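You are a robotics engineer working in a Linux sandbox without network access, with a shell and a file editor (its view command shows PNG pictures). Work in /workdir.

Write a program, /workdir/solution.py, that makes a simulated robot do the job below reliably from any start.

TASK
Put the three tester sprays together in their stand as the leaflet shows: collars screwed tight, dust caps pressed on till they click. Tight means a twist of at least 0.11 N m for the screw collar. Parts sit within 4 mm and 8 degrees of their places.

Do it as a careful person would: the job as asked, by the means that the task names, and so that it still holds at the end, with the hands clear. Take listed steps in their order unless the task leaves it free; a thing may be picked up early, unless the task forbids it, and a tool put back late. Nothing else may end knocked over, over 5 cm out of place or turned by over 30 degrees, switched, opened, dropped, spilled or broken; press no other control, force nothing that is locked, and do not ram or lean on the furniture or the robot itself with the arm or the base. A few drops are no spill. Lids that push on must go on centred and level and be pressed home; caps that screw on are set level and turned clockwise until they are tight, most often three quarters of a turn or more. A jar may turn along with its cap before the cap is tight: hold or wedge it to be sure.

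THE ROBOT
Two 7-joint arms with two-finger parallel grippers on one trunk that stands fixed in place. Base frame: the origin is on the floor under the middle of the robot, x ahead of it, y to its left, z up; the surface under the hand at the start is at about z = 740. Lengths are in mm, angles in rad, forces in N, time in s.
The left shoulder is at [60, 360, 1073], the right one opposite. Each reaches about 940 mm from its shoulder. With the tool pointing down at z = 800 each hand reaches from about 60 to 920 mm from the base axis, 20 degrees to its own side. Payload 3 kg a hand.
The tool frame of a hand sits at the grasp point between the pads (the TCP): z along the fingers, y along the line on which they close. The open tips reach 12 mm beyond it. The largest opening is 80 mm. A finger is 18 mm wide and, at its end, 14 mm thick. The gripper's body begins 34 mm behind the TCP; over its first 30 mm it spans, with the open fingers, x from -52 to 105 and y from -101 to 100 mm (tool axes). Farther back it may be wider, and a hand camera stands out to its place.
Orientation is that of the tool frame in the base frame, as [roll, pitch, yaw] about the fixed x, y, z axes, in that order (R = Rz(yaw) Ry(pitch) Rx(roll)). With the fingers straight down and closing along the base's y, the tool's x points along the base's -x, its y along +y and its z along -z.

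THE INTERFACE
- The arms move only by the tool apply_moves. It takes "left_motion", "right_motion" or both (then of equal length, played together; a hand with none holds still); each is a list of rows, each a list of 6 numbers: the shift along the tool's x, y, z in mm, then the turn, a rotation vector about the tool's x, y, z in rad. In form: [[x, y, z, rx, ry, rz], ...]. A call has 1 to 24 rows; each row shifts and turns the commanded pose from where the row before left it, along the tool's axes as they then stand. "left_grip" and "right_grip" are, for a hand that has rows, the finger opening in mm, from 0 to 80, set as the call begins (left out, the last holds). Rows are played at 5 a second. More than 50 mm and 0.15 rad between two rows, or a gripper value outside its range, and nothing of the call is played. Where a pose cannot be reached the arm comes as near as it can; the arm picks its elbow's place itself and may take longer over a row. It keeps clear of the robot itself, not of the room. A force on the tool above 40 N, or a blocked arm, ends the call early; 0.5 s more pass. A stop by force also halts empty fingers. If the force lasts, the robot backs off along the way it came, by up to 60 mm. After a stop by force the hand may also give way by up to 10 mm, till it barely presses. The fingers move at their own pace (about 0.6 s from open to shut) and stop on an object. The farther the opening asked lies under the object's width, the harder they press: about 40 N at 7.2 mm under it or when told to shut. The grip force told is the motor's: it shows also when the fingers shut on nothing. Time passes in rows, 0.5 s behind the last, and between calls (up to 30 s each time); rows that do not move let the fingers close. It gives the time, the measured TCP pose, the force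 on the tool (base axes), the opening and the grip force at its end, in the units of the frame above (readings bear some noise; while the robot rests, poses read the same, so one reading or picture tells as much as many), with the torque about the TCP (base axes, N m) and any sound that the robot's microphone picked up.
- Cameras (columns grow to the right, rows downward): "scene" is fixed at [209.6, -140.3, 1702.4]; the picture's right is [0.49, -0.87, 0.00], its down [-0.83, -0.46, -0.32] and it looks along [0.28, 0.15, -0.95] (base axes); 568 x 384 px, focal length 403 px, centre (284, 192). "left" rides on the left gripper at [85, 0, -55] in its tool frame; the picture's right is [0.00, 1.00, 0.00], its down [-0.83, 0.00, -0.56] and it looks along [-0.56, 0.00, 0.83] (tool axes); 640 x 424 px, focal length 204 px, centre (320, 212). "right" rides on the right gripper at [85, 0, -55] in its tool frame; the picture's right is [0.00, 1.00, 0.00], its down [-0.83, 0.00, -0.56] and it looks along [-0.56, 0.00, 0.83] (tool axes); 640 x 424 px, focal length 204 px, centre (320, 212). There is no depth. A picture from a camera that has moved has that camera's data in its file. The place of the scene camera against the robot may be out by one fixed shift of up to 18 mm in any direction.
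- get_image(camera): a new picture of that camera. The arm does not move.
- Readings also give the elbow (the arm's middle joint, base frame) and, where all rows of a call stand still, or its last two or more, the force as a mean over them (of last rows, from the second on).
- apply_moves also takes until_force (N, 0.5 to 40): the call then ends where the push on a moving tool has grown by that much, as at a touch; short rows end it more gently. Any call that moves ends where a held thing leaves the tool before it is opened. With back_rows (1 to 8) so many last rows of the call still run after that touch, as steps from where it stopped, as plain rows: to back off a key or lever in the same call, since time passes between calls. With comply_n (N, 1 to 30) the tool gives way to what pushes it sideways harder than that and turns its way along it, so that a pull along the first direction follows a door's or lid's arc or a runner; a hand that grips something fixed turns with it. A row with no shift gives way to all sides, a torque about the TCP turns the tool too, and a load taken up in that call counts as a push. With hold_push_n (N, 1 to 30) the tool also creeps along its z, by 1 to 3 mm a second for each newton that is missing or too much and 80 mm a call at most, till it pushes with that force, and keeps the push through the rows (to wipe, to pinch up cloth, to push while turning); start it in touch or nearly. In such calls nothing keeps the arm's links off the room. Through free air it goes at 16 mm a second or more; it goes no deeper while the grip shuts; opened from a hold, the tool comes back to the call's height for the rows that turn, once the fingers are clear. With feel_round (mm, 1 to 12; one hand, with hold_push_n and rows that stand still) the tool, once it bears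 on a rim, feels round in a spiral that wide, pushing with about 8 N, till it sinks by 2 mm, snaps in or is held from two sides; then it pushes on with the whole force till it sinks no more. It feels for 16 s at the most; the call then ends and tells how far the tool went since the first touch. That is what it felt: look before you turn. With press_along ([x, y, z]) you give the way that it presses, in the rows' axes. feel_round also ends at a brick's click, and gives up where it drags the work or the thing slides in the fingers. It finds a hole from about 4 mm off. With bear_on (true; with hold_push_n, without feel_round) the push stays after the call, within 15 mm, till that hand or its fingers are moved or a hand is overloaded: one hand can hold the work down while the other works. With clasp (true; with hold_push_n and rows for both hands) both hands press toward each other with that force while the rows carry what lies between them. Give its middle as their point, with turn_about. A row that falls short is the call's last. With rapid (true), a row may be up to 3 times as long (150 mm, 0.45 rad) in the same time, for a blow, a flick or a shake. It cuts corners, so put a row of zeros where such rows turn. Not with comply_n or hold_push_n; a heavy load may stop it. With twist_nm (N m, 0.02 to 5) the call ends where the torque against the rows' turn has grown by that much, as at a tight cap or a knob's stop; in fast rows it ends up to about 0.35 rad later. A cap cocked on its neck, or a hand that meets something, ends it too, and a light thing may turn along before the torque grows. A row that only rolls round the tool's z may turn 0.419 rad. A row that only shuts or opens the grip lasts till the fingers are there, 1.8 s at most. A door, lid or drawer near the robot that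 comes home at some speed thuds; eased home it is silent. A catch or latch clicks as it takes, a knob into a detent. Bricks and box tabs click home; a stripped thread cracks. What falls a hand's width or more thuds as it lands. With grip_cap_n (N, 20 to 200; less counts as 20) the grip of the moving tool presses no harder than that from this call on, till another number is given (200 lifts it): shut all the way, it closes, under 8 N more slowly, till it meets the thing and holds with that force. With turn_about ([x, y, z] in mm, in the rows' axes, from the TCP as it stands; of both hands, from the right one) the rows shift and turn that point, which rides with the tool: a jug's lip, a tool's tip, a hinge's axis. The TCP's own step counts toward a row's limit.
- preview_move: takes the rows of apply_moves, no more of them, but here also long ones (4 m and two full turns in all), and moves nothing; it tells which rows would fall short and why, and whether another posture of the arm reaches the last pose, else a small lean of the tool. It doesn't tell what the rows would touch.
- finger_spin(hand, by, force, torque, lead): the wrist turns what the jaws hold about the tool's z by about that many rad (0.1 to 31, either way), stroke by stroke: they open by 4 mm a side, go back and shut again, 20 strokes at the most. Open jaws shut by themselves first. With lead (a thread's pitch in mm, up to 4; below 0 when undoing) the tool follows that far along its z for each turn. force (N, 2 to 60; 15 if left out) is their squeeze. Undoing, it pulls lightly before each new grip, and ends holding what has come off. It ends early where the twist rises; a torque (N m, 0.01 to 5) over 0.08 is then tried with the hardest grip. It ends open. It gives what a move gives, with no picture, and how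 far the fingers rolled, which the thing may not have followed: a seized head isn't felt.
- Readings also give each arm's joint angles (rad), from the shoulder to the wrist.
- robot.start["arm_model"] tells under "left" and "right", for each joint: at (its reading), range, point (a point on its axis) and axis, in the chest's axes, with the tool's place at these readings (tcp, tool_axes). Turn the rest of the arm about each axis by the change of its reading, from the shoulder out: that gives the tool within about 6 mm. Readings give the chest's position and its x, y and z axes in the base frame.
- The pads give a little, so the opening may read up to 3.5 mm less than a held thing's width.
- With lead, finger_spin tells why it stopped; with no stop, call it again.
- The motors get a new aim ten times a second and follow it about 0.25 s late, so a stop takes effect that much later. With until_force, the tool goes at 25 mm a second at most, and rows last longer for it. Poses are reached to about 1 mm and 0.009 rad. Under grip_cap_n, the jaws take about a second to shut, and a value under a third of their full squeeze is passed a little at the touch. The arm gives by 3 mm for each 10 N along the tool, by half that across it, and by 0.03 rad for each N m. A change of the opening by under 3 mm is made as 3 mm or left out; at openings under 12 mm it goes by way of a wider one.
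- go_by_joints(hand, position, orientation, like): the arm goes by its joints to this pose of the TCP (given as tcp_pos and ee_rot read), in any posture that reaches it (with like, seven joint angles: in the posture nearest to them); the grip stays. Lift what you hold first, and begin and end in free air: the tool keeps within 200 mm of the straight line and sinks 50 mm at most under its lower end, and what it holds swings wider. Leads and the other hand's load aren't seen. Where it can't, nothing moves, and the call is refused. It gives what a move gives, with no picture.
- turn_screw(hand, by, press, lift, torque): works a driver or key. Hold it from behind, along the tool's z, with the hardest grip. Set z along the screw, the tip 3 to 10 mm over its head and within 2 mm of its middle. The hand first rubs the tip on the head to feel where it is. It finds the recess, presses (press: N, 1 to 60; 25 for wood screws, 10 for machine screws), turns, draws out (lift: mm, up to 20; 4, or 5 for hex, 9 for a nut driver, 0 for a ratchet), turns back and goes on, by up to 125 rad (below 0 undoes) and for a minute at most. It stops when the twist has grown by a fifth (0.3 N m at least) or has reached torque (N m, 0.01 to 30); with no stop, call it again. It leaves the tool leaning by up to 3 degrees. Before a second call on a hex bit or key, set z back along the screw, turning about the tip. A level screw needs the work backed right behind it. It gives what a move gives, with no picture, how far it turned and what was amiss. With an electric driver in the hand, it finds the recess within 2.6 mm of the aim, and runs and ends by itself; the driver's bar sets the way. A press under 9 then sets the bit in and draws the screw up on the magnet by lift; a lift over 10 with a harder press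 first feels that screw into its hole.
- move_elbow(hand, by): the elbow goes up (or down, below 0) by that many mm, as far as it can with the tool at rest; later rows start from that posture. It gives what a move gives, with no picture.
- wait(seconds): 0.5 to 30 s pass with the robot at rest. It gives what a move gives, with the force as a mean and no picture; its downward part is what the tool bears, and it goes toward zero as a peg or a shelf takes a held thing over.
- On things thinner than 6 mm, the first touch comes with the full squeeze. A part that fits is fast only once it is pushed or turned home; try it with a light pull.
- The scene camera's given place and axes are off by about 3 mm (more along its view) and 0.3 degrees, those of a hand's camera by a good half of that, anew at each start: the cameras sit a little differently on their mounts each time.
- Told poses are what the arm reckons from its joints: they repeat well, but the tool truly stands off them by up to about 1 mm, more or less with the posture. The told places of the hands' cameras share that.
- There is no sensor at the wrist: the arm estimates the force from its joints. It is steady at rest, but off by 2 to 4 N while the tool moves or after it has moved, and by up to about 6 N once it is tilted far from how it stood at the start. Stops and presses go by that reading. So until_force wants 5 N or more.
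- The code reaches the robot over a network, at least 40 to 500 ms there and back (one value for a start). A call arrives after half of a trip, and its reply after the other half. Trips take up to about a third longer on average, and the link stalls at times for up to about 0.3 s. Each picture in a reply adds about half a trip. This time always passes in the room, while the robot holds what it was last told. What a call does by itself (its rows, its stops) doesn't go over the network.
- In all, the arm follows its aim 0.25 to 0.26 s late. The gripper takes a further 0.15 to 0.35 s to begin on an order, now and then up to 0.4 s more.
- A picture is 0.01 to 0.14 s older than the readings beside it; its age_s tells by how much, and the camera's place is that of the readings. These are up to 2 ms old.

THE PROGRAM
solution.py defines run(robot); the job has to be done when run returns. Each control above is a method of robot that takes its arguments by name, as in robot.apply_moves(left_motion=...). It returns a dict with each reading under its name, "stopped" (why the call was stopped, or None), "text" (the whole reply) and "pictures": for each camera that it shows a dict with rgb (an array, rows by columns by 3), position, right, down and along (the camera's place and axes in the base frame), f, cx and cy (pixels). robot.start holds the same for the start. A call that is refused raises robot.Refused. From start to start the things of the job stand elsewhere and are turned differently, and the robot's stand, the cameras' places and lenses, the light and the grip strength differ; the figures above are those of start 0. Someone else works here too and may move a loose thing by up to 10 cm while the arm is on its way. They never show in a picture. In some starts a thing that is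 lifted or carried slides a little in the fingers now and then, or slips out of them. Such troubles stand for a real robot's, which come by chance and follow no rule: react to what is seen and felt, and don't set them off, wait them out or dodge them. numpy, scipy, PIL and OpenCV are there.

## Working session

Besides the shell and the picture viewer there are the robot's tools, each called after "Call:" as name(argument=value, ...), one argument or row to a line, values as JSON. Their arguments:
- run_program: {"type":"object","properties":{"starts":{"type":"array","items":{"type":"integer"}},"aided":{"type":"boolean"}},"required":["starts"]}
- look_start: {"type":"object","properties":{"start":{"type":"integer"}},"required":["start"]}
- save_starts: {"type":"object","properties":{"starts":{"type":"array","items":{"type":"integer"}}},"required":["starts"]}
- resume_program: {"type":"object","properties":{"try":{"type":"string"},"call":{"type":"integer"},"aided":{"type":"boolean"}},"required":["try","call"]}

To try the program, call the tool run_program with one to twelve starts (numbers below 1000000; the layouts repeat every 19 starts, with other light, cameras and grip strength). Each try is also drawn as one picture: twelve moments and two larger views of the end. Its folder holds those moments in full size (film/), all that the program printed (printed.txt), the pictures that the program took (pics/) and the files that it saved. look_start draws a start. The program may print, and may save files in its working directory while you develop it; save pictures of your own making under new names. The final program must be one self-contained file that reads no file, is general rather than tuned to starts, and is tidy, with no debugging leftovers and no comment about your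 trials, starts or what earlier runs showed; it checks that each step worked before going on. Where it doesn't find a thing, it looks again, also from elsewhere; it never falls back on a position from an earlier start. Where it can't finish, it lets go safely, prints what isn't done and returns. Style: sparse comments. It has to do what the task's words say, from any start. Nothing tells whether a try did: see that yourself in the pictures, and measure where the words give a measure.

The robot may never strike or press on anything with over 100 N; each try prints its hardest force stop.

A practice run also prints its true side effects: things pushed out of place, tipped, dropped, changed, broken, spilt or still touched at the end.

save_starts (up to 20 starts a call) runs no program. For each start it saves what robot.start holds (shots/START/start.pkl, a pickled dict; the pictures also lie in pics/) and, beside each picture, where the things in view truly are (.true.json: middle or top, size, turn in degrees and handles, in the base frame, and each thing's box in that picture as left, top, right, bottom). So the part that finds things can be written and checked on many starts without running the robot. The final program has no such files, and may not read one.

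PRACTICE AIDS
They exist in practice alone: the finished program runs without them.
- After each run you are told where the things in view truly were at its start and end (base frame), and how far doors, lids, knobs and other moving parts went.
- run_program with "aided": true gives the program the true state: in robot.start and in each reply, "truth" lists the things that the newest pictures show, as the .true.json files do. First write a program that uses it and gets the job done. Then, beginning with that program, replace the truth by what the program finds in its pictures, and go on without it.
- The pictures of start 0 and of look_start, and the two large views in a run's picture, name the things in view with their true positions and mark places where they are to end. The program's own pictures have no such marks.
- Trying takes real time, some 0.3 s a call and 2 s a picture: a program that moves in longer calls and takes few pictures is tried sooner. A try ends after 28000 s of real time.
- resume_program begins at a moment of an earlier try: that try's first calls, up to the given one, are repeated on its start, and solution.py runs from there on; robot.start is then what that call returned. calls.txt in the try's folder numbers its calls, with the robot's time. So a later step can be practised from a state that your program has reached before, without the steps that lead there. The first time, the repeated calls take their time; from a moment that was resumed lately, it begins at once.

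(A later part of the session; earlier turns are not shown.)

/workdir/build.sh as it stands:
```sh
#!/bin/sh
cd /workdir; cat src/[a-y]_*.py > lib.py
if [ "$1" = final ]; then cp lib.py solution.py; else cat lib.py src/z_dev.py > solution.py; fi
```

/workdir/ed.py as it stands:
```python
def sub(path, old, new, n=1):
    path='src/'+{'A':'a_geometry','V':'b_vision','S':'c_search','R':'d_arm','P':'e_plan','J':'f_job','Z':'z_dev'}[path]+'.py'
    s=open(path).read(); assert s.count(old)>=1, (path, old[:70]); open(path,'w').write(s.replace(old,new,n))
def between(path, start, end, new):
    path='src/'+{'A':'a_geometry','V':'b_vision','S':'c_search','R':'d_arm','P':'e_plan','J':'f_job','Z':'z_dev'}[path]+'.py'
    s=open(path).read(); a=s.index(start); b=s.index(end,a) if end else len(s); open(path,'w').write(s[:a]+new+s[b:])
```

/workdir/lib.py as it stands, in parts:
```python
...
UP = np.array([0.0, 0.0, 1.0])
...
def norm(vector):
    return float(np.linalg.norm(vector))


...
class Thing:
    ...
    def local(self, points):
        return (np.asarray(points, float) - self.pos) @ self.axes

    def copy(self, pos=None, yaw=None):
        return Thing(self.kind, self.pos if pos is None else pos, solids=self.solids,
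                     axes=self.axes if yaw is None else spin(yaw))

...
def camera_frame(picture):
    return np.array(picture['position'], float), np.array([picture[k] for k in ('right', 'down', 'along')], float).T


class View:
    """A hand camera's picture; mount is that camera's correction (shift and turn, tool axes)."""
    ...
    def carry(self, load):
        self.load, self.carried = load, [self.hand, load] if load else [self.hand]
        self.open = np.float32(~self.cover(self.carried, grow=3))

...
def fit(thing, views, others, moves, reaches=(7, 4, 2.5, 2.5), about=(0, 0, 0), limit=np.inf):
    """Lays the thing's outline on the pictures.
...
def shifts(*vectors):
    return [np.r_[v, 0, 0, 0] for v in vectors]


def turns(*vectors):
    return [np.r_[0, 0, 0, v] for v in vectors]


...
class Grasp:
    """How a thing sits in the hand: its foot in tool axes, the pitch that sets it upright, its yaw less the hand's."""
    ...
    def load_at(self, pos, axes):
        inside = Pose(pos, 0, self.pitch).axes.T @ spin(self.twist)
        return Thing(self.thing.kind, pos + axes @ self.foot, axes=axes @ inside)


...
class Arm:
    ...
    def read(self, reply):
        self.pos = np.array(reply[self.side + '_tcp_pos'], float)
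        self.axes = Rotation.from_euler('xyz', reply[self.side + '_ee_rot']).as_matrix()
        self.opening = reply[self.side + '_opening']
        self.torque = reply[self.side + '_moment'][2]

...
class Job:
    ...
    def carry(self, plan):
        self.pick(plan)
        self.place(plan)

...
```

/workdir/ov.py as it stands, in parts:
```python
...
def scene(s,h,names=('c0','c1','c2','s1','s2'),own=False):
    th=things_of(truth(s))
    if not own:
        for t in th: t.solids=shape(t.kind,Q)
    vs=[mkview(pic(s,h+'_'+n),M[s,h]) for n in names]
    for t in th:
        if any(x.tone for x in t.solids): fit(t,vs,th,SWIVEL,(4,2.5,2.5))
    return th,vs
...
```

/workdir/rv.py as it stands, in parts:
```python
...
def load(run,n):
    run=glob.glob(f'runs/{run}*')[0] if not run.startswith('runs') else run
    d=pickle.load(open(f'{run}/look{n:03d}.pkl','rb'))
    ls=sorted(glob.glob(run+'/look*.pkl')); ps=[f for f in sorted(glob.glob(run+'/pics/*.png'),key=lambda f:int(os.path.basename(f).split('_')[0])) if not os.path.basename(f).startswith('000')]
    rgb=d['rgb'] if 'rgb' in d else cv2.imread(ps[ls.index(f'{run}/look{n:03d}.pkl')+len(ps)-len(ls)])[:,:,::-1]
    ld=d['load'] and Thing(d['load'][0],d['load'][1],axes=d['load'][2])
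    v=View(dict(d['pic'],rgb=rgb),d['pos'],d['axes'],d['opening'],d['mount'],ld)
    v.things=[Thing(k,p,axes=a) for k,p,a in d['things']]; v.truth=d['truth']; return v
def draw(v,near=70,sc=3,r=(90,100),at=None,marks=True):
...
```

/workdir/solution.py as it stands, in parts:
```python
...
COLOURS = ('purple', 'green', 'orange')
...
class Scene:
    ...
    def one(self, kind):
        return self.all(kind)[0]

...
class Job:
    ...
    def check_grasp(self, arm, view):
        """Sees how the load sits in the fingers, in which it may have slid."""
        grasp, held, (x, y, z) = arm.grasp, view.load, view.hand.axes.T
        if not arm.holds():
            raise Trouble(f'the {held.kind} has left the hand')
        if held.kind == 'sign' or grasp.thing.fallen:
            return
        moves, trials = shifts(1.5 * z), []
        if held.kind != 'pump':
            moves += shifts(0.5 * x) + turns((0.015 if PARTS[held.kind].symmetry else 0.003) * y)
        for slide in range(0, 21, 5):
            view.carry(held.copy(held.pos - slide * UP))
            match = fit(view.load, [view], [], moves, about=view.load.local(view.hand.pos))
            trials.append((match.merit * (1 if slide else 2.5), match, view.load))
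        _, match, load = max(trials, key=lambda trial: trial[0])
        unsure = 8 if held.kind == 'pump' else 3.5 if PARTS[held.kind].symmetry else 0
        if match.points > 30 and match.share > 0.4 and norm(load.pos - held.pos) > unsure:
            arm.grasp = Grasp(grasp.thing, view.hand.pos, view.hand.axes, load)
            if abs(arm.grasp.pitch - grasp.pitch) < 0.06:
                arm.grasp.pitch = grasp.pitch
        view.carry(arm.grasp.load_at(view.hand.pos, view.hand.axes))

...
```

View /workdir/v/b.png

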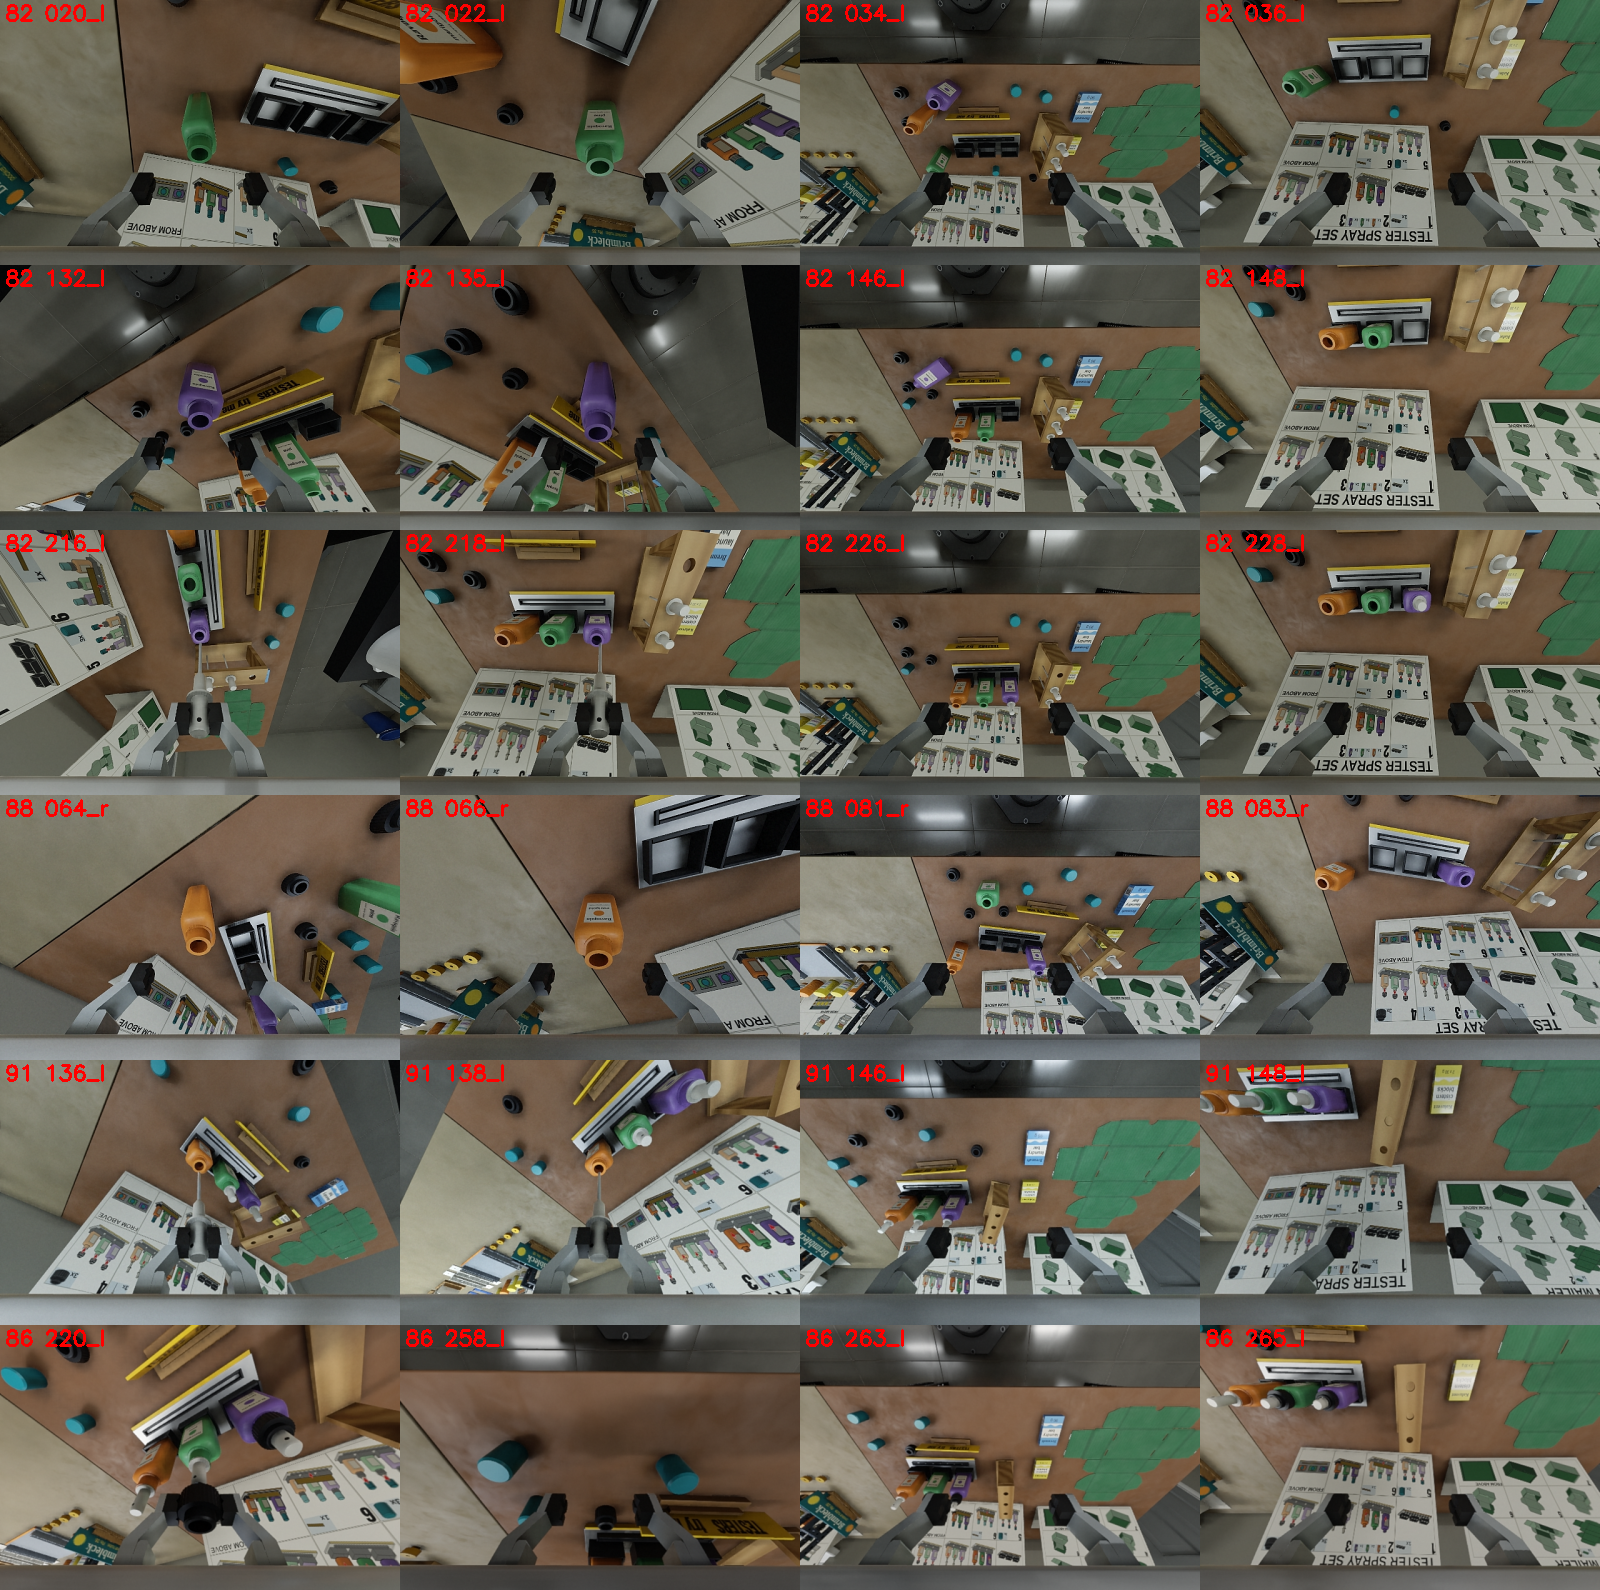

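View /workdir/v/a.png

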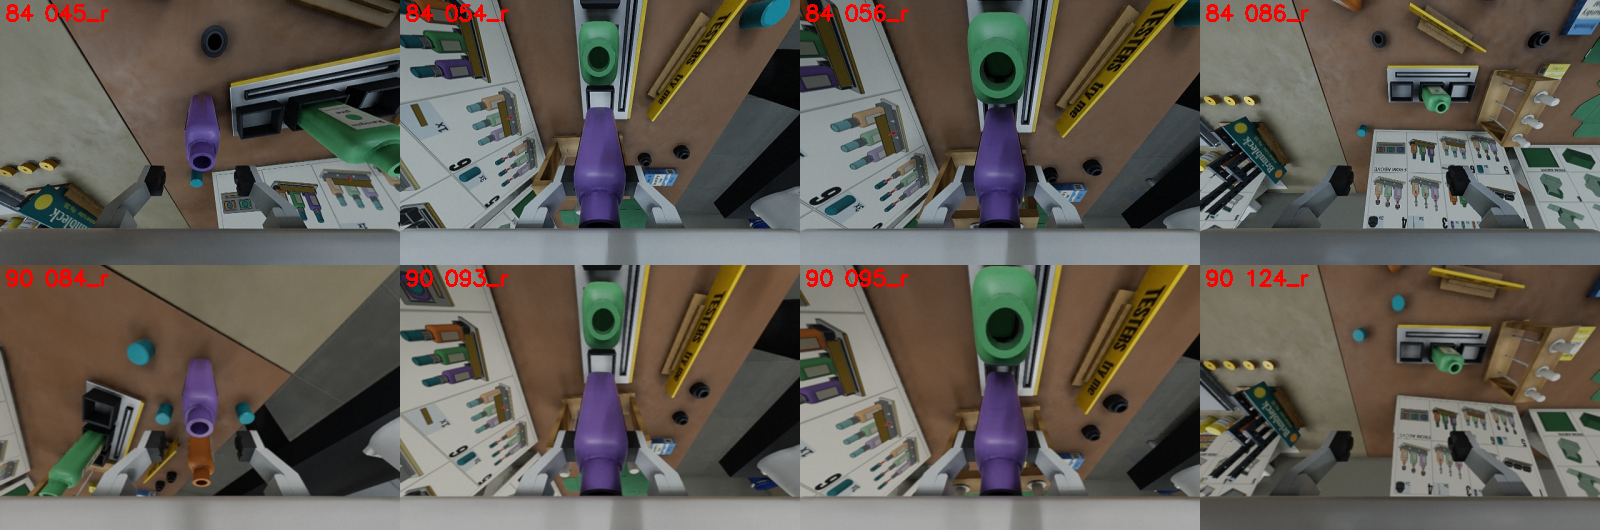

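```bash
cd /workdir && ./build.sh; cat >> solution.py <<'E'

_step2=Job.step
def step2(self):
    if self.retries or self.scene.one('purple').seated: return False
    return _step2(self)
Job.step=step2
E
```

```text
(no output)
```

Call:
run_program(
  starts=[84,90],
  aided=true,
)

```text
start 84: the program ran to its end; ended at 115 s after 53 calls; force stops 0; side effects: none; picture: runs/046_start84/film.png
truly, at the start (base frame, mm): tester stand middle [662.0, -88.0, 758.0], turned -90.0 degrees; purple spray bottle middle [648.0, -250.0, 799.0], turned -13.0 degrees; mist pump middle [655.0, 99.0, 823.0], turned -87.0 degrees; green spray bottle middle [727.0, -263.0, 799.0], turned -140.0 degrees; mist pump middle [703.0, 102.0, 823.0], turned -87.0 degrees; orange spray bottle middle [494.0, -272.0, 799.0], turned -108.0 degrees; mist pump middle [751.0, 104.0, 823.0], turned -87.0 degrees; tester sign middle [548.0, -70.0, 767.0], turned -114.0 degrees; screw collar middle [478.0, 117.0, 752.0], turned -161.0 degrees; dust cap middle [466.0, -129.0, 756.0], turned 131.0 degrees; screw collar middle [563.0, -217.0, 752.0], turned 22.0 degrees; dust cap middle [804.0, -292.0, 756.0], turned 11.0 degrees; screw collar middle [562.0, 142.0, 752.0], turned 30.0 degrees; dust cap middle [436.0, -196.0, 756.0], turned -90.0 degrees; sign holder middle [548.0, -70.0, 749.0], turned -24.0 degrees; pump holder middle [703.0, 102.0, 801.0], turned -87.0 degrees
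truly, at the end (base frame, mm): tester stand middle [662.0, -88.0, 758.0], turned -90.0 degrees; purple spray bottle middle [674.0, -10.0, 809.0], turned 91.0 degrees; mist pump middle [655.0, 99.0, 823.0], turned -87.0 degrees; green spray bottle middle [675.0, -88.0, 809.0], turned -90.0 degrees; mist pump middle [703.0, 102.0, 823.0], turned -87.0 degrees; orange spray bottle middle [494.0, -272.0, 799.0], turned -108.0 degrees; mist pump middle [751.0, 104.0, 823.0], turned -87.0 degrees; tester sign middle [548.0, -70.0, 767.0], turned -114.0 degrees; screw collar middle [478.0, 117.0, 752.0], turned -161.0 degrees; dust cap middle [466.0, -129.0, 756.0], turned 131.0 degrees; screw collar middle [563.0, -217.0, 752.0], turned 22.0 degrees; dust cap middle [804.0, -292.0, 756.0], turned 11.0 degrees; screw collar middle [562.0, 142.0, 752.0], turned 30.0 degrees; dust cap middle [436.0, -196.0, 756.0], turned -90.0 degrees; green mailer left front ear middle [476.0, 598.0, 741.0], turned to -0.0 degrees (shut 90.0, open 0.0); green mailer front wall middle [475.0, 495.0, 741.0], turned to 0.0 degrees (shut 90.0, open 0.0)
truly, parts that move: green mailer left front ear turns from 90 (shut) to 0 (open) degrees: -0 at the start, -0 to -0 on the way, -0 at the end; green mailer front wall turns from 90 (shut) to 0 (open) degrees: 0 at the start, 0 to 0 on the way, 0 at the end; green mailer right inner wall turns from 90 (shut) to 0 (open) degrees: 0 at the start, 0 to 0 on the way, 0 at the end
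Not done: 1 x orange, 1 x sign, 3 x cap, 3 x collar, 3 x pump

start 90: the program ran to its end; ended at 256 s after 90 calls; force stops 0; side effects: none; picture: runs/046_start90/film.png
truly, at the start (base frame, mm): tester stand middle [655.0, -66.0, 758.0], turned -91.0 degrees; purple spray bottle middle [537.0, -273.0, 799.0], turned 116.0 degrees; mist pump middle [628.0, 105.0, 823.0], turned -85.0 degrees; green spray bottle middle [795.0, -299.0, 799.0], turned -144.0 degrees; mist pump middle [676.0, 109.0, 823.0], turned -85.0 degrees; orange spray bottle middle [487.0, -177.0, 799.0], turned 130.0 degrees; mist pump middle [724.0, 113.0, 823.0], turned -85.0 degrees; tester sign middle [527.0, -26.0, 767.0], turned -98.0 degrees; screw collar middle [771.0, 15.0, 752.0], turned 43.0 degrees; dust cap middle [626.0, -272.0, 756.0], turned 106.0 degrees; screw collar middle [553.0, 104.0, 752.0], turned -24.0 degrees; dust cap middle [564.0, -177.0, 756.0], turned 123.0 degrees; screw collar middle [630.0, 207.0, 752.0], turned -85.0 degrees; dust cap middle [432.0, -245.0, 756.0], turned -141.0 degrees; pump holder middle [676.0, 109.0, 801.0], turned -85.0 degrees; laundry bar carton middle [509.0, 265.0, 749.0], turned -90.0 degrees
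truly, at the end (base frame, mm): tester stand middle [655.0, -66.0, 758.0], turned -91.0 degrees; purple spray bottle middle [670.0, 11.0, 809.0], turned 89.0 degrees; mist pump middle [628.0, 105.0, 823.0], turned -85.0 degrees; green spray bottle middle [667.0, -67.0, 809.0], turned -92.0 degrees; mist pump middle [676.0, 109.0, 823.0], turned -85.0 degrees; orange spray bottle middle [487.0, -177.0, 799.0], turned 130.0 degrees; mist pump middle [724.0, 113.0, 823.0], turned -85.0 degrees; tester sign middle [527.0, -26.0, 767.0], turned -98.0 degrees; screw collar middle [479.0, 150.0, 752.0], turned 39.0 degrees; dust cap middle [626.0, -272.0, 756.0], turned 106.0 degrees; screw collar middle [465.0, 75.0, 752.0], turned -50.0 degrees; dust cap middle [564.0, -177.0, 756.0], turned 123.0 degrees; screw collar middle [630.0, 207.0, 752.0], turned -85.0 degrees; dust cap middle [432.0, -245.0, 756.0], turned -141.0 degrees; green mailer right front ear middle [476.0, 442.0, 741.0], turned to -0.0 degrees (shut 90.0, open 0.0); green mailer right outer wall middle [559.0, 432.0, 741.0], turned to -0.0 degrees (shut 90.0, open 0.0)
truly, parts that move: green mailer front wall turns from 90 (shut) to 0 (open) degrees: 0 at the start, 0 to 0 on the way, 0 at the end; green mailer left front ear turns from 90 (shut) to 0 (open) degrees: -0 at the start, -0 to -0 on the way, -0 at the end; green mailer right front ear turns from 90 (shut) to 0 (open) degrees: -0 at the start, -0 to -0 on the way, -0 at the end; green mailer right outer wall turns from 90 (shut) to 0 (open) degrees: -0 at the start, -0 to -0 on the way, -0 at the end
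Not done: 1 x orange, 1 x sign, 3 x cap, 3 x collar, 3 x pump
```

```bash
cd /workdir && ./build.sh final; for s in 84 90; do awk '/PICK purple/{f=1} f' runs/046_start$s/log.txt | cut -c1-200 | head -24; done; for s in 84 90; do grep -n "" runs/045_start$s/calls.txt | awk -v s=$s '{n=NR; if ((s==84 && n>=40 && n<=72)||(s==90 && n>=72 && n<=106)) printf "%s:%s%s ", n,$2,($4=="get_image"?"*":"")}'; echo; done; grep -c "did not reach" runs/0[23]*/printed.txt | grep -v ":0"
```

```text
#32 72s PICK purple right cost 2 at [ 647. -249.  740.] yaw -14 pitch 0 to [674.  -9. 750.] seat real 128
#33 76s     r 11 {'grip': 58.0} [646.4 -248.7 893.5] yaw -1.988 F [0.1 0.1 -0.3] Mz -0.03 op 58.80 
#34 76s   locate purple 1 True n 185 sh 0.97 0.97 d [0.7 -1.6] 2.2 at [647.9 -250.6 740.0] TRUE[0.1 0.6 0.0] dyaw -1.2 tilt 0
#36 80s   locate purple 2 True n 365 sh 0.94 0.94 d [0.6 1.4] -2.2 at [648.5 -249.1 740.0] TRUE[-0.5 -0.9 0.0] dyaw 1.0 tilt 0
#38 85s     r 10 {'until_force': 8} [648.7 -249.8 828.3] yaw 2.901 F [0.8 0.3 0.2] Mz 0.01 op 58.80 
#39 87s     r 1 {'grip': 0.0} [648.6 -249.8 828.3] yaw 2.896 F [0.8 0.2 0.5] Mz 0.09 op 35.60 
#40 88s PLACE purple real 149
#42 93s   inhand purple n dfoot [0.0 0.0 0.0] dpitch 0.0 before TRUE[-0.5 -0.0 -0.2] d after TRUE[-0.5 -0.0 -0.2] dyaw 1.0 tilt 0
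#42 93s   locate stand 1 True n 625 sh 0.91 0.91 d [0.9 -1.1] 0.1 at [662.1 -88.5 740.0] TRUE[-0.1 0.5 0.0] dyaw -0.1 tilt 0
#44 96s   inhand purple n dfoot [0.0 0.0 0.0] dpitch 0.0 before TRUE[-0.8 0.5 -0.3] dy after TRUE[-0.8 0.5 -0.3] dyaw 1.0 tilt 0
#44 96s   locate stand 2 True n 975 sh 0.91 0.87 d [0.1 0.0] -0.0 at [662.2 -88.5 740.0] TRUE[-0.2 0.5 0.0] dyaw -0.0 tilt 0
#44 96s SINK  real 169
#46 101s     r 14 {'until_force': 6} [673.5 -9.1 838.3] yaw -1.569 F [0.3 0.5 0.5] Mz 0.10 op 35.60 stopped in row 13 (right hand): TOUCH
#47 103s     r 1 {'grip': 45.0} [673.5 -9.1 838.3] yaw -1.569 F [0.1 0.4 0.4] Mz 0.10 op 44.80 
#49 105s   locate purple 1 True n 159 sh 0.96 0.96 d [0.4 0.0] 1.2 at [674.2 -9.3 750.0] TRUE[-0.2 -0.7 0.0] dyaw -0.3 tilt 0
#49 105s WITHDRAW  real 188
#51 108s     r 1 {'grip': 56.8} [673.7 -9.7 901.9] yaw -1.569 F [0.1 0.2 -0.5] Mz -0.07 op 56.80 
#53 115s WITHDRAW  real 200
#53 115s END real 200
#62 197s PICK purple right cost 2 at [ 536. -273.  740.] yaw 112 pitch 0 to [670.  11. 750.] seat real 350
#63 202s     r 10 {'grip': 58.0} [535.9 -275.1 892.3] yaw -2.585 F [-0.5 0.9 0.5] Mz 0.10 op 57.70 
#64 202s   locate purple 1 True n 167 sh 0.86 0.86 d [0.0 -1.1] 4.8 at [536.1 -273.8 740.0] TRUE[0.9 0.8 0.0] dyaw -0.5 tilt 0
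#66 207s   locate purple 2 True n 281 sh 0.72 0.74 d [2.5 1.8] 1.3 at [538.6 -272.0 740.0] TRUE[-1.6 -1.0 0.0] dyaw -1.8 tilt 0
#69 214s     r 10 {'until_force': 8} [537.7 -272.5 829.3] yaw -1.082 F [-1.2 -0.4 1.9] Mz 0.15 op 57.70 
#70 216s     r 1 {'grip': 0.0} [537.7 -272.5 829.4] yaw -1.082 F [-1.1 -0.3 2.0] Mz 0.13 op 35.70 
#71 218s PLACE purple real 375
#73 222s   inhand purple n dfoot [0.0 0.0 0.0] dpitch 0.0 before TRUE[-1.4 0.1 -5.2] dy after TRUE[-1.4 0.1 -5.2] dyaw -0.3 tilt 1
#73 222s   locate stand 1 True n 585 sh 0.88 0.88 d [-0.3 -0.4] -0.0 at [655.3 -66.9 740.0] TRUE[-0.3 0.9 0.0] dyaw 0.4 tilt 0
#75 226s   inhand purple n dfoot [-3.0 -0.0 2.6] dpitch 0.0 before TRUE[-1.5 -0.8 -4.8] d after TRUE[-1.6 -3.8 -2.2] dyaw -0.3 tilt 1
#75 226s   locate stand 2 True n 942 sh 0.90 0.92 d [-0.0 0.0] -0.0 at [655.3 -66.8 740.0] TRUE[-0.3 0.8 0.0] dyaw 0.4 tilt 0
#75 226s SINK  real 394
#77 230s     r 14 {'until_force': 6} [669.9 8.5 870.0] yaw -1.601 F [-0.6 0.8 1.6] Mz 0.11 op 35.30 stopped in row 4 (right hand): TOUCH
#80 234s     r 13 {'until_force': 6} [671.7 8.0 870.1] yaw -1.590 F [-0.6 0.8 0.2] Mz 0.04 op 35.30 stopped in row 3 (right hand): TOUCH
#83 240s     r 13 {'until_force': 6} [669.9 11.4 844.5] yaw -1.590 F [0.4 2.2 2.1] Mz 0.24 op 35.30 stopped in row 10 (right hand): TOUCH
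#84 242s     r 1 {'grip': 45.0} [670.4 11.0 844.2] yaw -1.592 F [-0.9 0.9 1.0] Mz 0.19 op 45.50 
#86 244s   locate purple 1 True n 128 sh 0.81 0.81 d [1.6 -0.0] 0.7 at [670.8 14.7 750.0] TRUE[-0.8 -3.7 0.0] dyaw -0.6 tilt 0
#86 244s WITHDRAW  real 432
#88 248s     r 1 {'grip': 57.5} [670.8 10.8 908.5] yaw -1.592 F [-0.2 -0.1 -1.5] Mz 0.04 op 57.40 
#90 256s WITHDRAW  real 448
#90 256s END real 448
40:91.1 41:91.4* 42:93.5 43:93.8* 44:95.7 45:96.9 46:98.4 47:99.4 48:100.6 49:101.8 50:103.0 51:104.0 52:105.2 53:106.6 54:107.6 55:108.8 56:110.2 57:111.1 58:114.2 59:117.2 60:118.5 61:120.5 62:121.5 63:122.9 64:125.7 65:129.2 66:129.5* 67:132.0 68:132.2* 69:135.2 70:135.4* 71:139.7 72:142.9 
72:218.5 73:223.1 74:223.7* 75:226.2 76:226.7* 77:229.0 78:230.5 79:232.5 80:233.7 81:235.2 82:237.1 83:238.4 84:239.8 85:241.3 86:243.2 87:244.5 88:246.1 89:247.5 90:249.4 91:250.9 92:254.4 93:257.5 94:259.6 95:261.8 96:263.0 97:264.6 98:267.7 99:271.6 100:272.2* 101:275.1 102:275.7* 103:279.2 104:279.8* 105:284.3 106:287.9 
runs/020_start0/printed.txt:1
runs/020_start12/printed.txt:2
runs/020_start15/printed.txt:1
runs/020_start16/printed.txt:4
runs/020_start4/printed.txt:1
runs/020_start6/printed.txt:1
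runs/022_start19/printed.txt:2
runs/023_start34/printed.txt:1
runs/023_start40/printed.txt:1
runs/035_start42/printed.txt:1
runs/039_start61/printed.txt:1
```

```bash
cd /workdir && export OMP_NUM_THREADS=1 && cat > t22.py <<'E'
from rv import *
import json
tiles=[]
def test(view,tag):
    held=view.load; x,y,z=view.hand.axes.T
    moves=shifts(1.5*z)+shifts(0.5*x)+turns(0.015*y); T=[]
    for slide in range(0,21,5):
        view.carry(held.copy(held.pos-slide*UP)); m=fit(view.load,[view],[],moves,about=view.load.local(view.hand.pos))
        T.append((m.merit*(1 if slide else 2.5),view.load))
        print('   ',tag,slide,[round(float(a),2) for a in m],((view.load.pos-held.pos)@view.hand.axes).round(1),'tilt %.1f'%math.degrees(math.asin(view.load.axes[:,2]@x)))
    view.carry(max(T,key=lambda t:t[0])[1]); view.things=[]
    tiles.append(draw(view,sc=3,r=(60,125)))
for s,ref,ns in ((84,42,(54,56)),(90,73,(93,95))):
    v0=load(f'046_start{s}',ref); d0=pickle.load(open(f'runs/046_start{s}/look{ref:03d}.pkl','rb'))
    eye0,ax0=camera_frame(d0['pic']); shift=(d0['pos']-eye0)@ax0; swing=ax0.T@d0['axes']
    g0=Grasp(v0.load,d0['pos'],d0['axes']); print(s,g0.foot)
    for n in ns:
        pic=json.load(open(f'runs/045_start{s}/pics/{n:03d}_right.json')); pic['rgb']=cv2.imread(f'runs/045_start{s}/pics/{n:03d}_right.png')[:,:,::-1]
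        eye,ax=camera_frame(pic); pos,axes=eye+ax@shift,ax@swing; print(n,pos.round(1))
        test(View(pic,pos,axes,35.6,d0['mount'],g0.load_at(pos,axes)),n)
test(load('046_start90',73),'re73'); test(load('046_start90',75),'re75')
cv2.imwrite('v/a.png',np.hstack([t[:750,:360] for t in tiles[:4]]))
print([t.shape for t in tiles])
E
python3 t22.py
```

```text
84 [5.93966556e-01 3.03773667e-03 8.82952102e+01]
54 [674.5 -10.5 919.1]
    54 0 [97.0, 0.77, 0.78, 20.65] [ 0.2 -0.  -1. ] tilt -0.4
    54 5 [110.0, 0.67, 0.67, 25.77] [-1.2  0.   2.2] tilt 0.7
    54 10 [83.0, 0.36, 0.38, 11.97] [-3.5  0.1  7.4] tilt 2.2
    54 15 [70.0, 0.3, 0.31, 10.44] [-4.2  0.1  8.9] tilt 2.8
    54 20 [66.0, 0.28, 0.29, 9.77] [-4.3  0.1  9.1] tilt 2.9
56 [674.9 -12.  874.1]
    56 0 [90.0, 0.73, 0.74, 25.05] [-5.1 -0.  -1.5] tilt 3.0
    56 5 [101.0, 0.63, 0.64, 22.54] [-5.8  0.   0.9] tilt 3.7
    56 10 [77.0, 0.33, 0.34, 8.08] [-3.8  0.1  8.3] tilt 2.1
    56 15 [61.0, 0.26, 0.27, 6.09] [-4.4  0.1  9.6] tilt 2.5
    56 20 [67.0, 0.29, 0.3, 7.26] [-4.7  0.1 10.2] tilt 2.6
90 [-3.65662251e-02  1.05882915e-02  8.93984504e+01]
93 [672.6  11.6 918.9]
    93 0 [110.0, 0.71, 0.72, 24.08] [ 0.1 -0.   0. ] tilt 0.1
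    93 5 [99.0, 0.6, 0.61, 16.66] [-0.  -0.   0.3] tilt 0.0
    93 10 [86.0, 0.36, 0.37, 7.42] [-2.7 -0.   6.8] tilt 1.8
    93 15 [71.0, 0.3, 0.31, 5.2] [-3.6 -0.   8.1] tilt 3.2
    93 20 [72.0, 0.3, 0.32, 6.15] [-3.6 -0.1  8.3] tilt 3.0
95 [672.3  11.6 874.1]
    95 0 [96.0, 0.62, 0.63, 21.57] [0.2 0.  0. ] tilt 0.0
    95 5 [94.0, 0.61, 0.62, 19.6] [ 0.2 -0.   0. ] tilt 0.0
    95 10 [76.0, 0.34, 0.35, 6.01] [-2.3 -0.   6. ] tilt 1.5
    95 15 [65.0, 0.27, 0.29, 3.78] [-3.  -0.   7.1] tilt 1.9
    95 20 [70.0, 0.3, 0.31, 4.52] [-3.4 -0.1  8.1] tilt 2.1
    re73 0 [98.0, 0.54, 0.55, 18.0] [1.1 0.  3.2] tilt -0.6
    re73 5 [126.0, 0.65, 0.66, 24.14] [-3.7 -0.   3.4] tilt 3.1
    re73 10 [101.0, 0.43, 0.44, 14.28] [-0.5 -0.1  6.4] tilt 0.8
    re73 15 [76.0, 0.33, 0.34, 7.66] [-3.3 -0.1 13.1] tilt 2.7
    re73 20 [74.0, 0.32, 0.33, 7.43] [-3.3 -0.1 13. ] tilt 2.8
    re75 0 [89.0, 0.5, 0.51, 13.16] [-3.  -0.   2.6] tilt 2.4
    re75 5 [118.0, 0.63, 0.64, 24.52] [-5.5 -0.   2.8] tilt 4.4
    re75 10 [101.0, 0.45, 0.46, 10.17] [-4.9 -0.1  4.9] tilt 3.8
    re75 15 [69.0, 0.3, 0.31, 6.12] [-2.6 -0.1 13.7] tilt 1.6
    re75 20 [71.0, 0.31, 0.32, 5.63] [-2.8 -0.1 13.6] tilt 1.6
[(750, 360, 3), (750, 360, 3), (750, 360, 3), (750, 360, 3), (750, 360, 3), (750, 360, 3)]
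```

View /workdir/v/a.png

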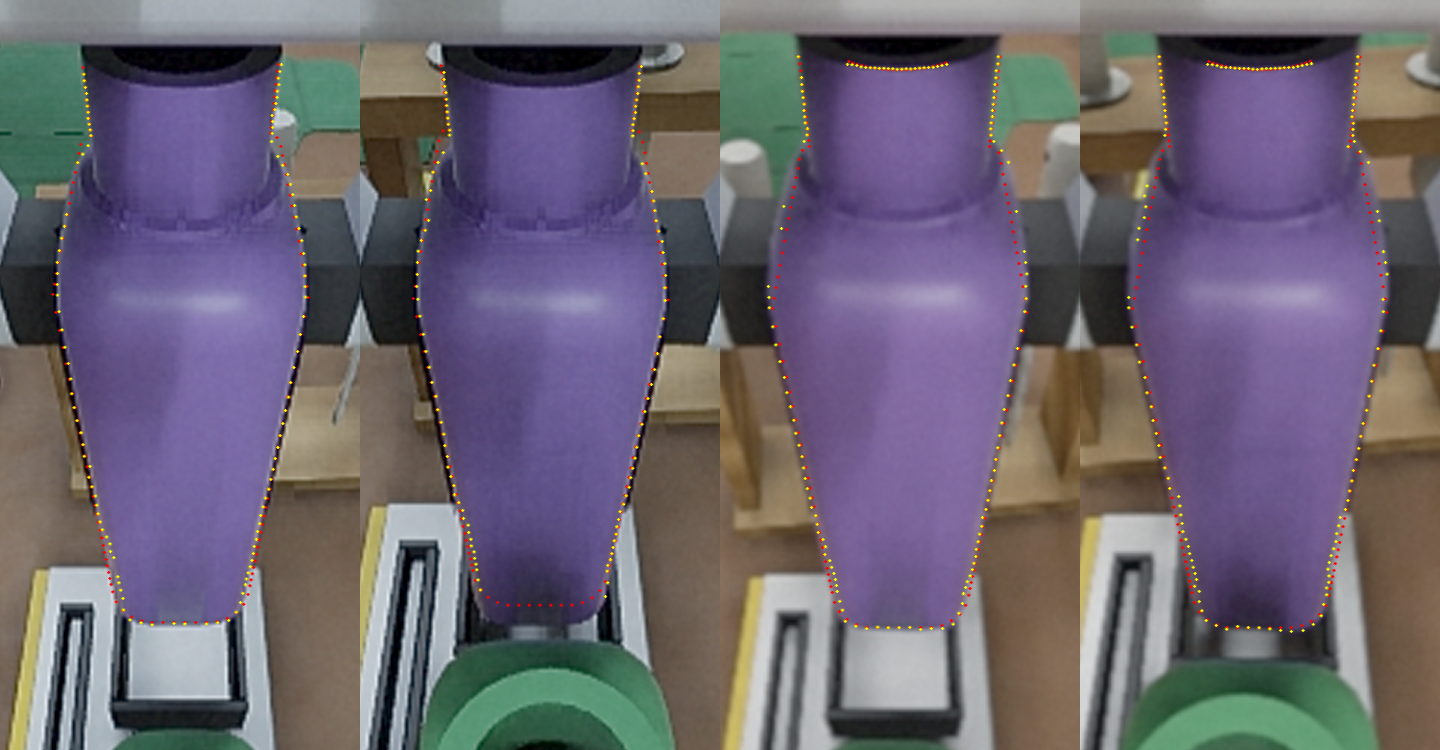

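```bash
cd /workdir && python3 - <<'E'
import glob,re
n=0
for f in sorted(glob.glob('runs/03[2-9]_start*/log.txt')+glob.glob('runs/04*_start*/log.txt')):
    L=open(f).read().split('\n'); 
    for i,l in enumerate(L):
        m=re.match(r'#(\d+) \d+s   inhand (purple|green|orange) n dfoot \[(.*?)\] dpitch (\S+) before TRUE\[(.*?)\].*after TRUE\[(.*?)\] dyaw (\S+) tilt (\d+)',l)
        if not m: continue
        n+=1; d=[float(x) for x in m[3].split()]; b=[float(x) for x in m[5].split()]
        if (any(d) or int(m[8])>0 or abs(b[2])>3) and int(m[8])<20:
            nxt=[x for x in L[i+1:i+12] if 'SINK' in x or 'inhand' in x][:1]
            k=0
            for x in L[i+1:]:
                if 'TOUCH' in x: k+=1
                if "'grip'" in x or 'TROUBLE' in x: break
            print(f[5:16],m[1],m[2][0],'2nd' if not nxt or 'SINK' in nxt[0] else '1st','d',d,m[4],'b',b,'a',m[6],'tilt',m[8],'touch',k)
print(n)
E
```

```text
034_start45 113 p 1st d [0.0, 0.0, 0.0] 0.0 b [-0.1, 0.8, -0.3] a -0.1 0.8 -0.3 tilt 1 touch 1
034_start45 115 p 2nd d [0.0, 0.0, 0.0] 0.0 b [-0.1, 1.3, 0.5] a -0.1 1.3 0.5 tilt 1 touch 1
034_start47 110 o 1st d [0.0, 0.0, 0.0] 0.0 b [-0.1, 1.1, -0.6] a -0.1 1.1 -0.6 tilt 1 touch 1
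034_start47 112 o 2nd d [0.0, 0.0, 0.0] 0.0 b [-0.1, 0.6, -0.3] a -0.1 0.6 -0.3 tilt 1 touch 1
034_start48 59 o 1st d [0.0, 0.0, 0.0] 0.0 b [1.0, 0.3, 0.7] a 1.0 0.3 0.7 tilt 1 touch 1
034_start48 61 o 2nd d [0.0, 0.0, 0.0] 0.0 b [1.2, 1.0, 0.4] a 1.2 1.0 0.4 tilt 1 touch 1
034_start50 55 o 1st d [0.0, 0.0, 0.0] 0.0 b [-0.4, 0.3, -0.7] a -0.4 0.3 -0.7 tilt 1 touch 1
034_start50 57 o 2nd d [0.0, 0.0, 0.0] 0.0 b [-0.6, 0.5, -0.1] a -0.6 0.5 -0.1 tilt 1 touch 1
035_start47 88 g 2nd d [0.0, 0.0, 0.0] 0.0 b [-0.1, -0.4, 0.1] a -0.1 -0.4 0.1 tilt 1 touch 2
035_start49 73 p 1st d [0.0, 0.0, 0.0] 0.0 b [0.4, -0.9, -0.4] a 0.4 -0.9 -0.4 tilt 1 touch 1
035_start49 75 p 2nd d [0.0, 0.0, 0.0] 0.0 b [0.4, -0.1, 0.3] a 0.4 -0.1 0.3 tilt 1 touch 1
035_start49 93 o 1st d [0.0, 0.0, 0.0] 0.0 b [0.3, 0.7, -0.0] a 0.3 0.7 -0.0 tilt 1 touch 1
035_start49 95 o 2nd d [0.0, 0.0, 0.0] 0.0 b [-0.5, 0.5, 0.1] a -0.5 0.5 0.1 tilt 1 touch 1
035_start56 41 p 1st d [0.0, 0.0, 0.0] 0.0 b [-0.4, -1.4, 0.8] a -0.4 -1.4 0.8 tilt 1 touch 1
035_start56 43 p 2nd d [0.0, 0.0, 0.0] 0.0 b [0.4, -1.3, 0.8] a 0.4 -1.3 0.8 tilt 1 touch 1
035_start56 56 o 1st d [0.0, 0.0, 0.0] 0.0 b [0.3, -0.9, 0.4] a 0.3 -0.9 0.4 tilt 1 touch 1
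035_start56 58 o 2nd d [0.0, 0.0, 0.0] 0.0 b [0.3, -1.1, -0.0] a 0.3 -1.1 -0.0 tilt 1 touch 1
039_start61 166 p 2nd d [-4.9, 0.0, 0.8] 0.0 b [-0.9, 0.4, 0.7] a -2.2 -4.3 1.5 tilt 0 touch 5
039_start62 90 p 1st d [0.0, 0.0, 0.0] 0.0 b [-0.9, -1.0, 0.4] a -0.9 -1.0 0.4 tilt 1 touch 1
039_start64 72 o 1st d [0.0, 0.0, 0.0] 0.0 b [0.7, 1.6, -0.1] a 0.7 1.6 -0.1 tilt 1 touch 1
039_start64 74 o 2nd d [0.0, 0.0, 0.0] 0.0 b [0.7, 1.6, 0.1] a 0.7 1.6 0.1 tilt 1 touch 1
039_start64 91 p 1st d [0.0, 0.0, 0.0] 0.0 b [-1.7, -1.0, 0.2] a -1.7 -1.0 0.2 tilt 1 touch 1
039_start64 93 p 2nd d [0.0, 0.0, 0.0] 0.0 b [-1.4, -0.7, -0.2] a -1.4 -0.7 -0.2 tilt 1 touch 1
039_start65 24 g 1st d [1.6, 0.0, 7.3] 0.0 b [-0.7, -0.1, -7.1] a 0.8 -0.1 0.2 tilt 0 touch 1
046_start90 56 g 1st d [0.0, 0.0, 0.0] 0.0 b [-1.5, -0.5, 0.8] a -1.5 -0.5 0.8 tilt 1 touch 1
046_start90 58 g 2nd d [0.0, 0.0, 0.0] 0.0 b [-1.5, -0.3, -0.0] a -1.5 -0.3 -0.0 tilt 1 touch 1
046_start90 73 p 1st d [0.0, 0.0, 0.0] 0.0 b [-1.4, 0.1, -5.2] a -1.4 0.1 -5.2 tilt 1 touch 3
046_start90 75 p 2nd d [-3.0, -0.0, 2.6] 0.0 b [-1.5, -0.8, -4.8] a -1.6 -3.8 -2.2 tilt 1 touch 3
240
```

```bash
cd /workdir && export OMP_NUM_THREADS=1 && cat > t23.py <<'E'
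from rv import *
import re,multiprocessing as mp
def est(view,free):
    held=view.load0; x,y,z=view.hand.axes.T
    moves=shifts(1.5*z)+(shifts(0.5*x)+turns(0.015*y))*free; T=[]
    for slide in range(0,21,5):
        view.carry(held.copy(held.pos-slide*UP)); m=fit(view.load,[view],[],moves,about=view.load.local(view.hand.pos))
        T.append((m.merit*(1 if slide else 2.5),m,view.load))
    _,m,l=max(T,key=lambda t:t[0]); d=(l.pos-held.pos)@view.hand.axes
    return d,m.points>30 and m.share>0.4 and norm(d)>3.5,m.share
def one(c):
    run,n,b=c; v=load(run,n); v.load0=v.load
    return run[5:],n,b,est(v,1),est(v,0)
if __name__=='__main__':
    C=[]
    for f in sorted(glob.glob('runs/03[2-9]_start*/log.txt')+glob.glob('runs/04*_start*/log.txt')):
        for l in open(f):
            m=re.match(r'#(\d+) \d+s   inhand (purple|green|orange) n dfoot \[(.*?)\] dpitch (\S+) before TRUE\[(.*?)\].*tilt (\d+)',l)
            if m and int(m[6])<20 and os.path.exists(f[:-7]+f'look{int(m[1]):03d}.pkl'): C.append((f[:-8],int(m[1]),[float(x) for x in m[5].split()]))
    R=mp.Pool(2).map(one,C,4); print(len(R))
    for run,n,b,a,z in R:
        if a[1] or z[1] or abs(b[2])>3: print(run,n,b,'free',a[0].round(1),a[1],'z',z[0].round(1),z[1],round(z[2],2))
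    e=np.array([z[0][2]+b[2] for _,_,b,a,z in R]); print(np.percentile(e,[0,1,10,50,90,99,100]).round(1))
E
time python3 t23.py
```

```text
240
039_start61 166 [-0.9, 0.4, 0.7] free [-4.9 -0.   0.8] True z [-0.   0.   1.5] False 0.57
039_start64 54 [1.0, -0.1, -0.8] free [ 1.2 -0.  -0. ] False z [-0.  0.  4.] True 0.54
039_start65 24 [-0.7, -0.1, -7.1] free [1.6 0.  7.2] True z [ 0.   0.  10.3] True 0.5
046_start90 73 [-1.4, 0.1, -5.2] free [1.1 0.  3.2] False z [0.  0.  3.2] False 0.51
046_start90 75 [-1.5, -0.8, -4.8] free [-3.  -0.   2.6] True z [-0.  -0.   3.3] False 0.44
[-3.  -2.3 -1.5  0.3  1.9  2.9  3.2]
real	0m28.565s
user	0m54.655s
sys	0m0.817s
```

```bash
cd /workdir && export OMP_NUM_THREADS=1 && PYTHONPATH=. python3 - <<'E'
from ed import *
sub('J',"grasp, held, (x, y, z) = arm.grasp, view.load, view.hand.axes.T","grasp, held, (x, y, _) = arm.grasp, view.load, view.hand.axes.T")
sub('J','''        moves, trials = shifts(1.5 * z), []
        if held.kind != 'pump':
''','''        moves, trials = shifts(1.5 * UP), []
        if held.kind not in ('pump', *COLOURS):
''')
E
./build.sh final && diff solution.py bak/solution045.py; awk 'length>120' solution.py; python3 -c "import solution" && cp -r src bak/src047 && cp solution.py bak/solution047.py
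```

```text
1509c1509
<         grasp, held, (x, y, _) = arm.grasp, view.load, view.hand.axes.T
---
>         grasp, held, (x, y, z) = arm.grasp, view.load, view.hand.axes.T
1514,1515c1514,1515
<         moves, trials = shifts(1.5 * UP), []
<         if held.kind not in ('pump', *COLOURS):
---
>         moves, trials = shifts(1.5 * z), []
>         if held.kind != 'pump':
```

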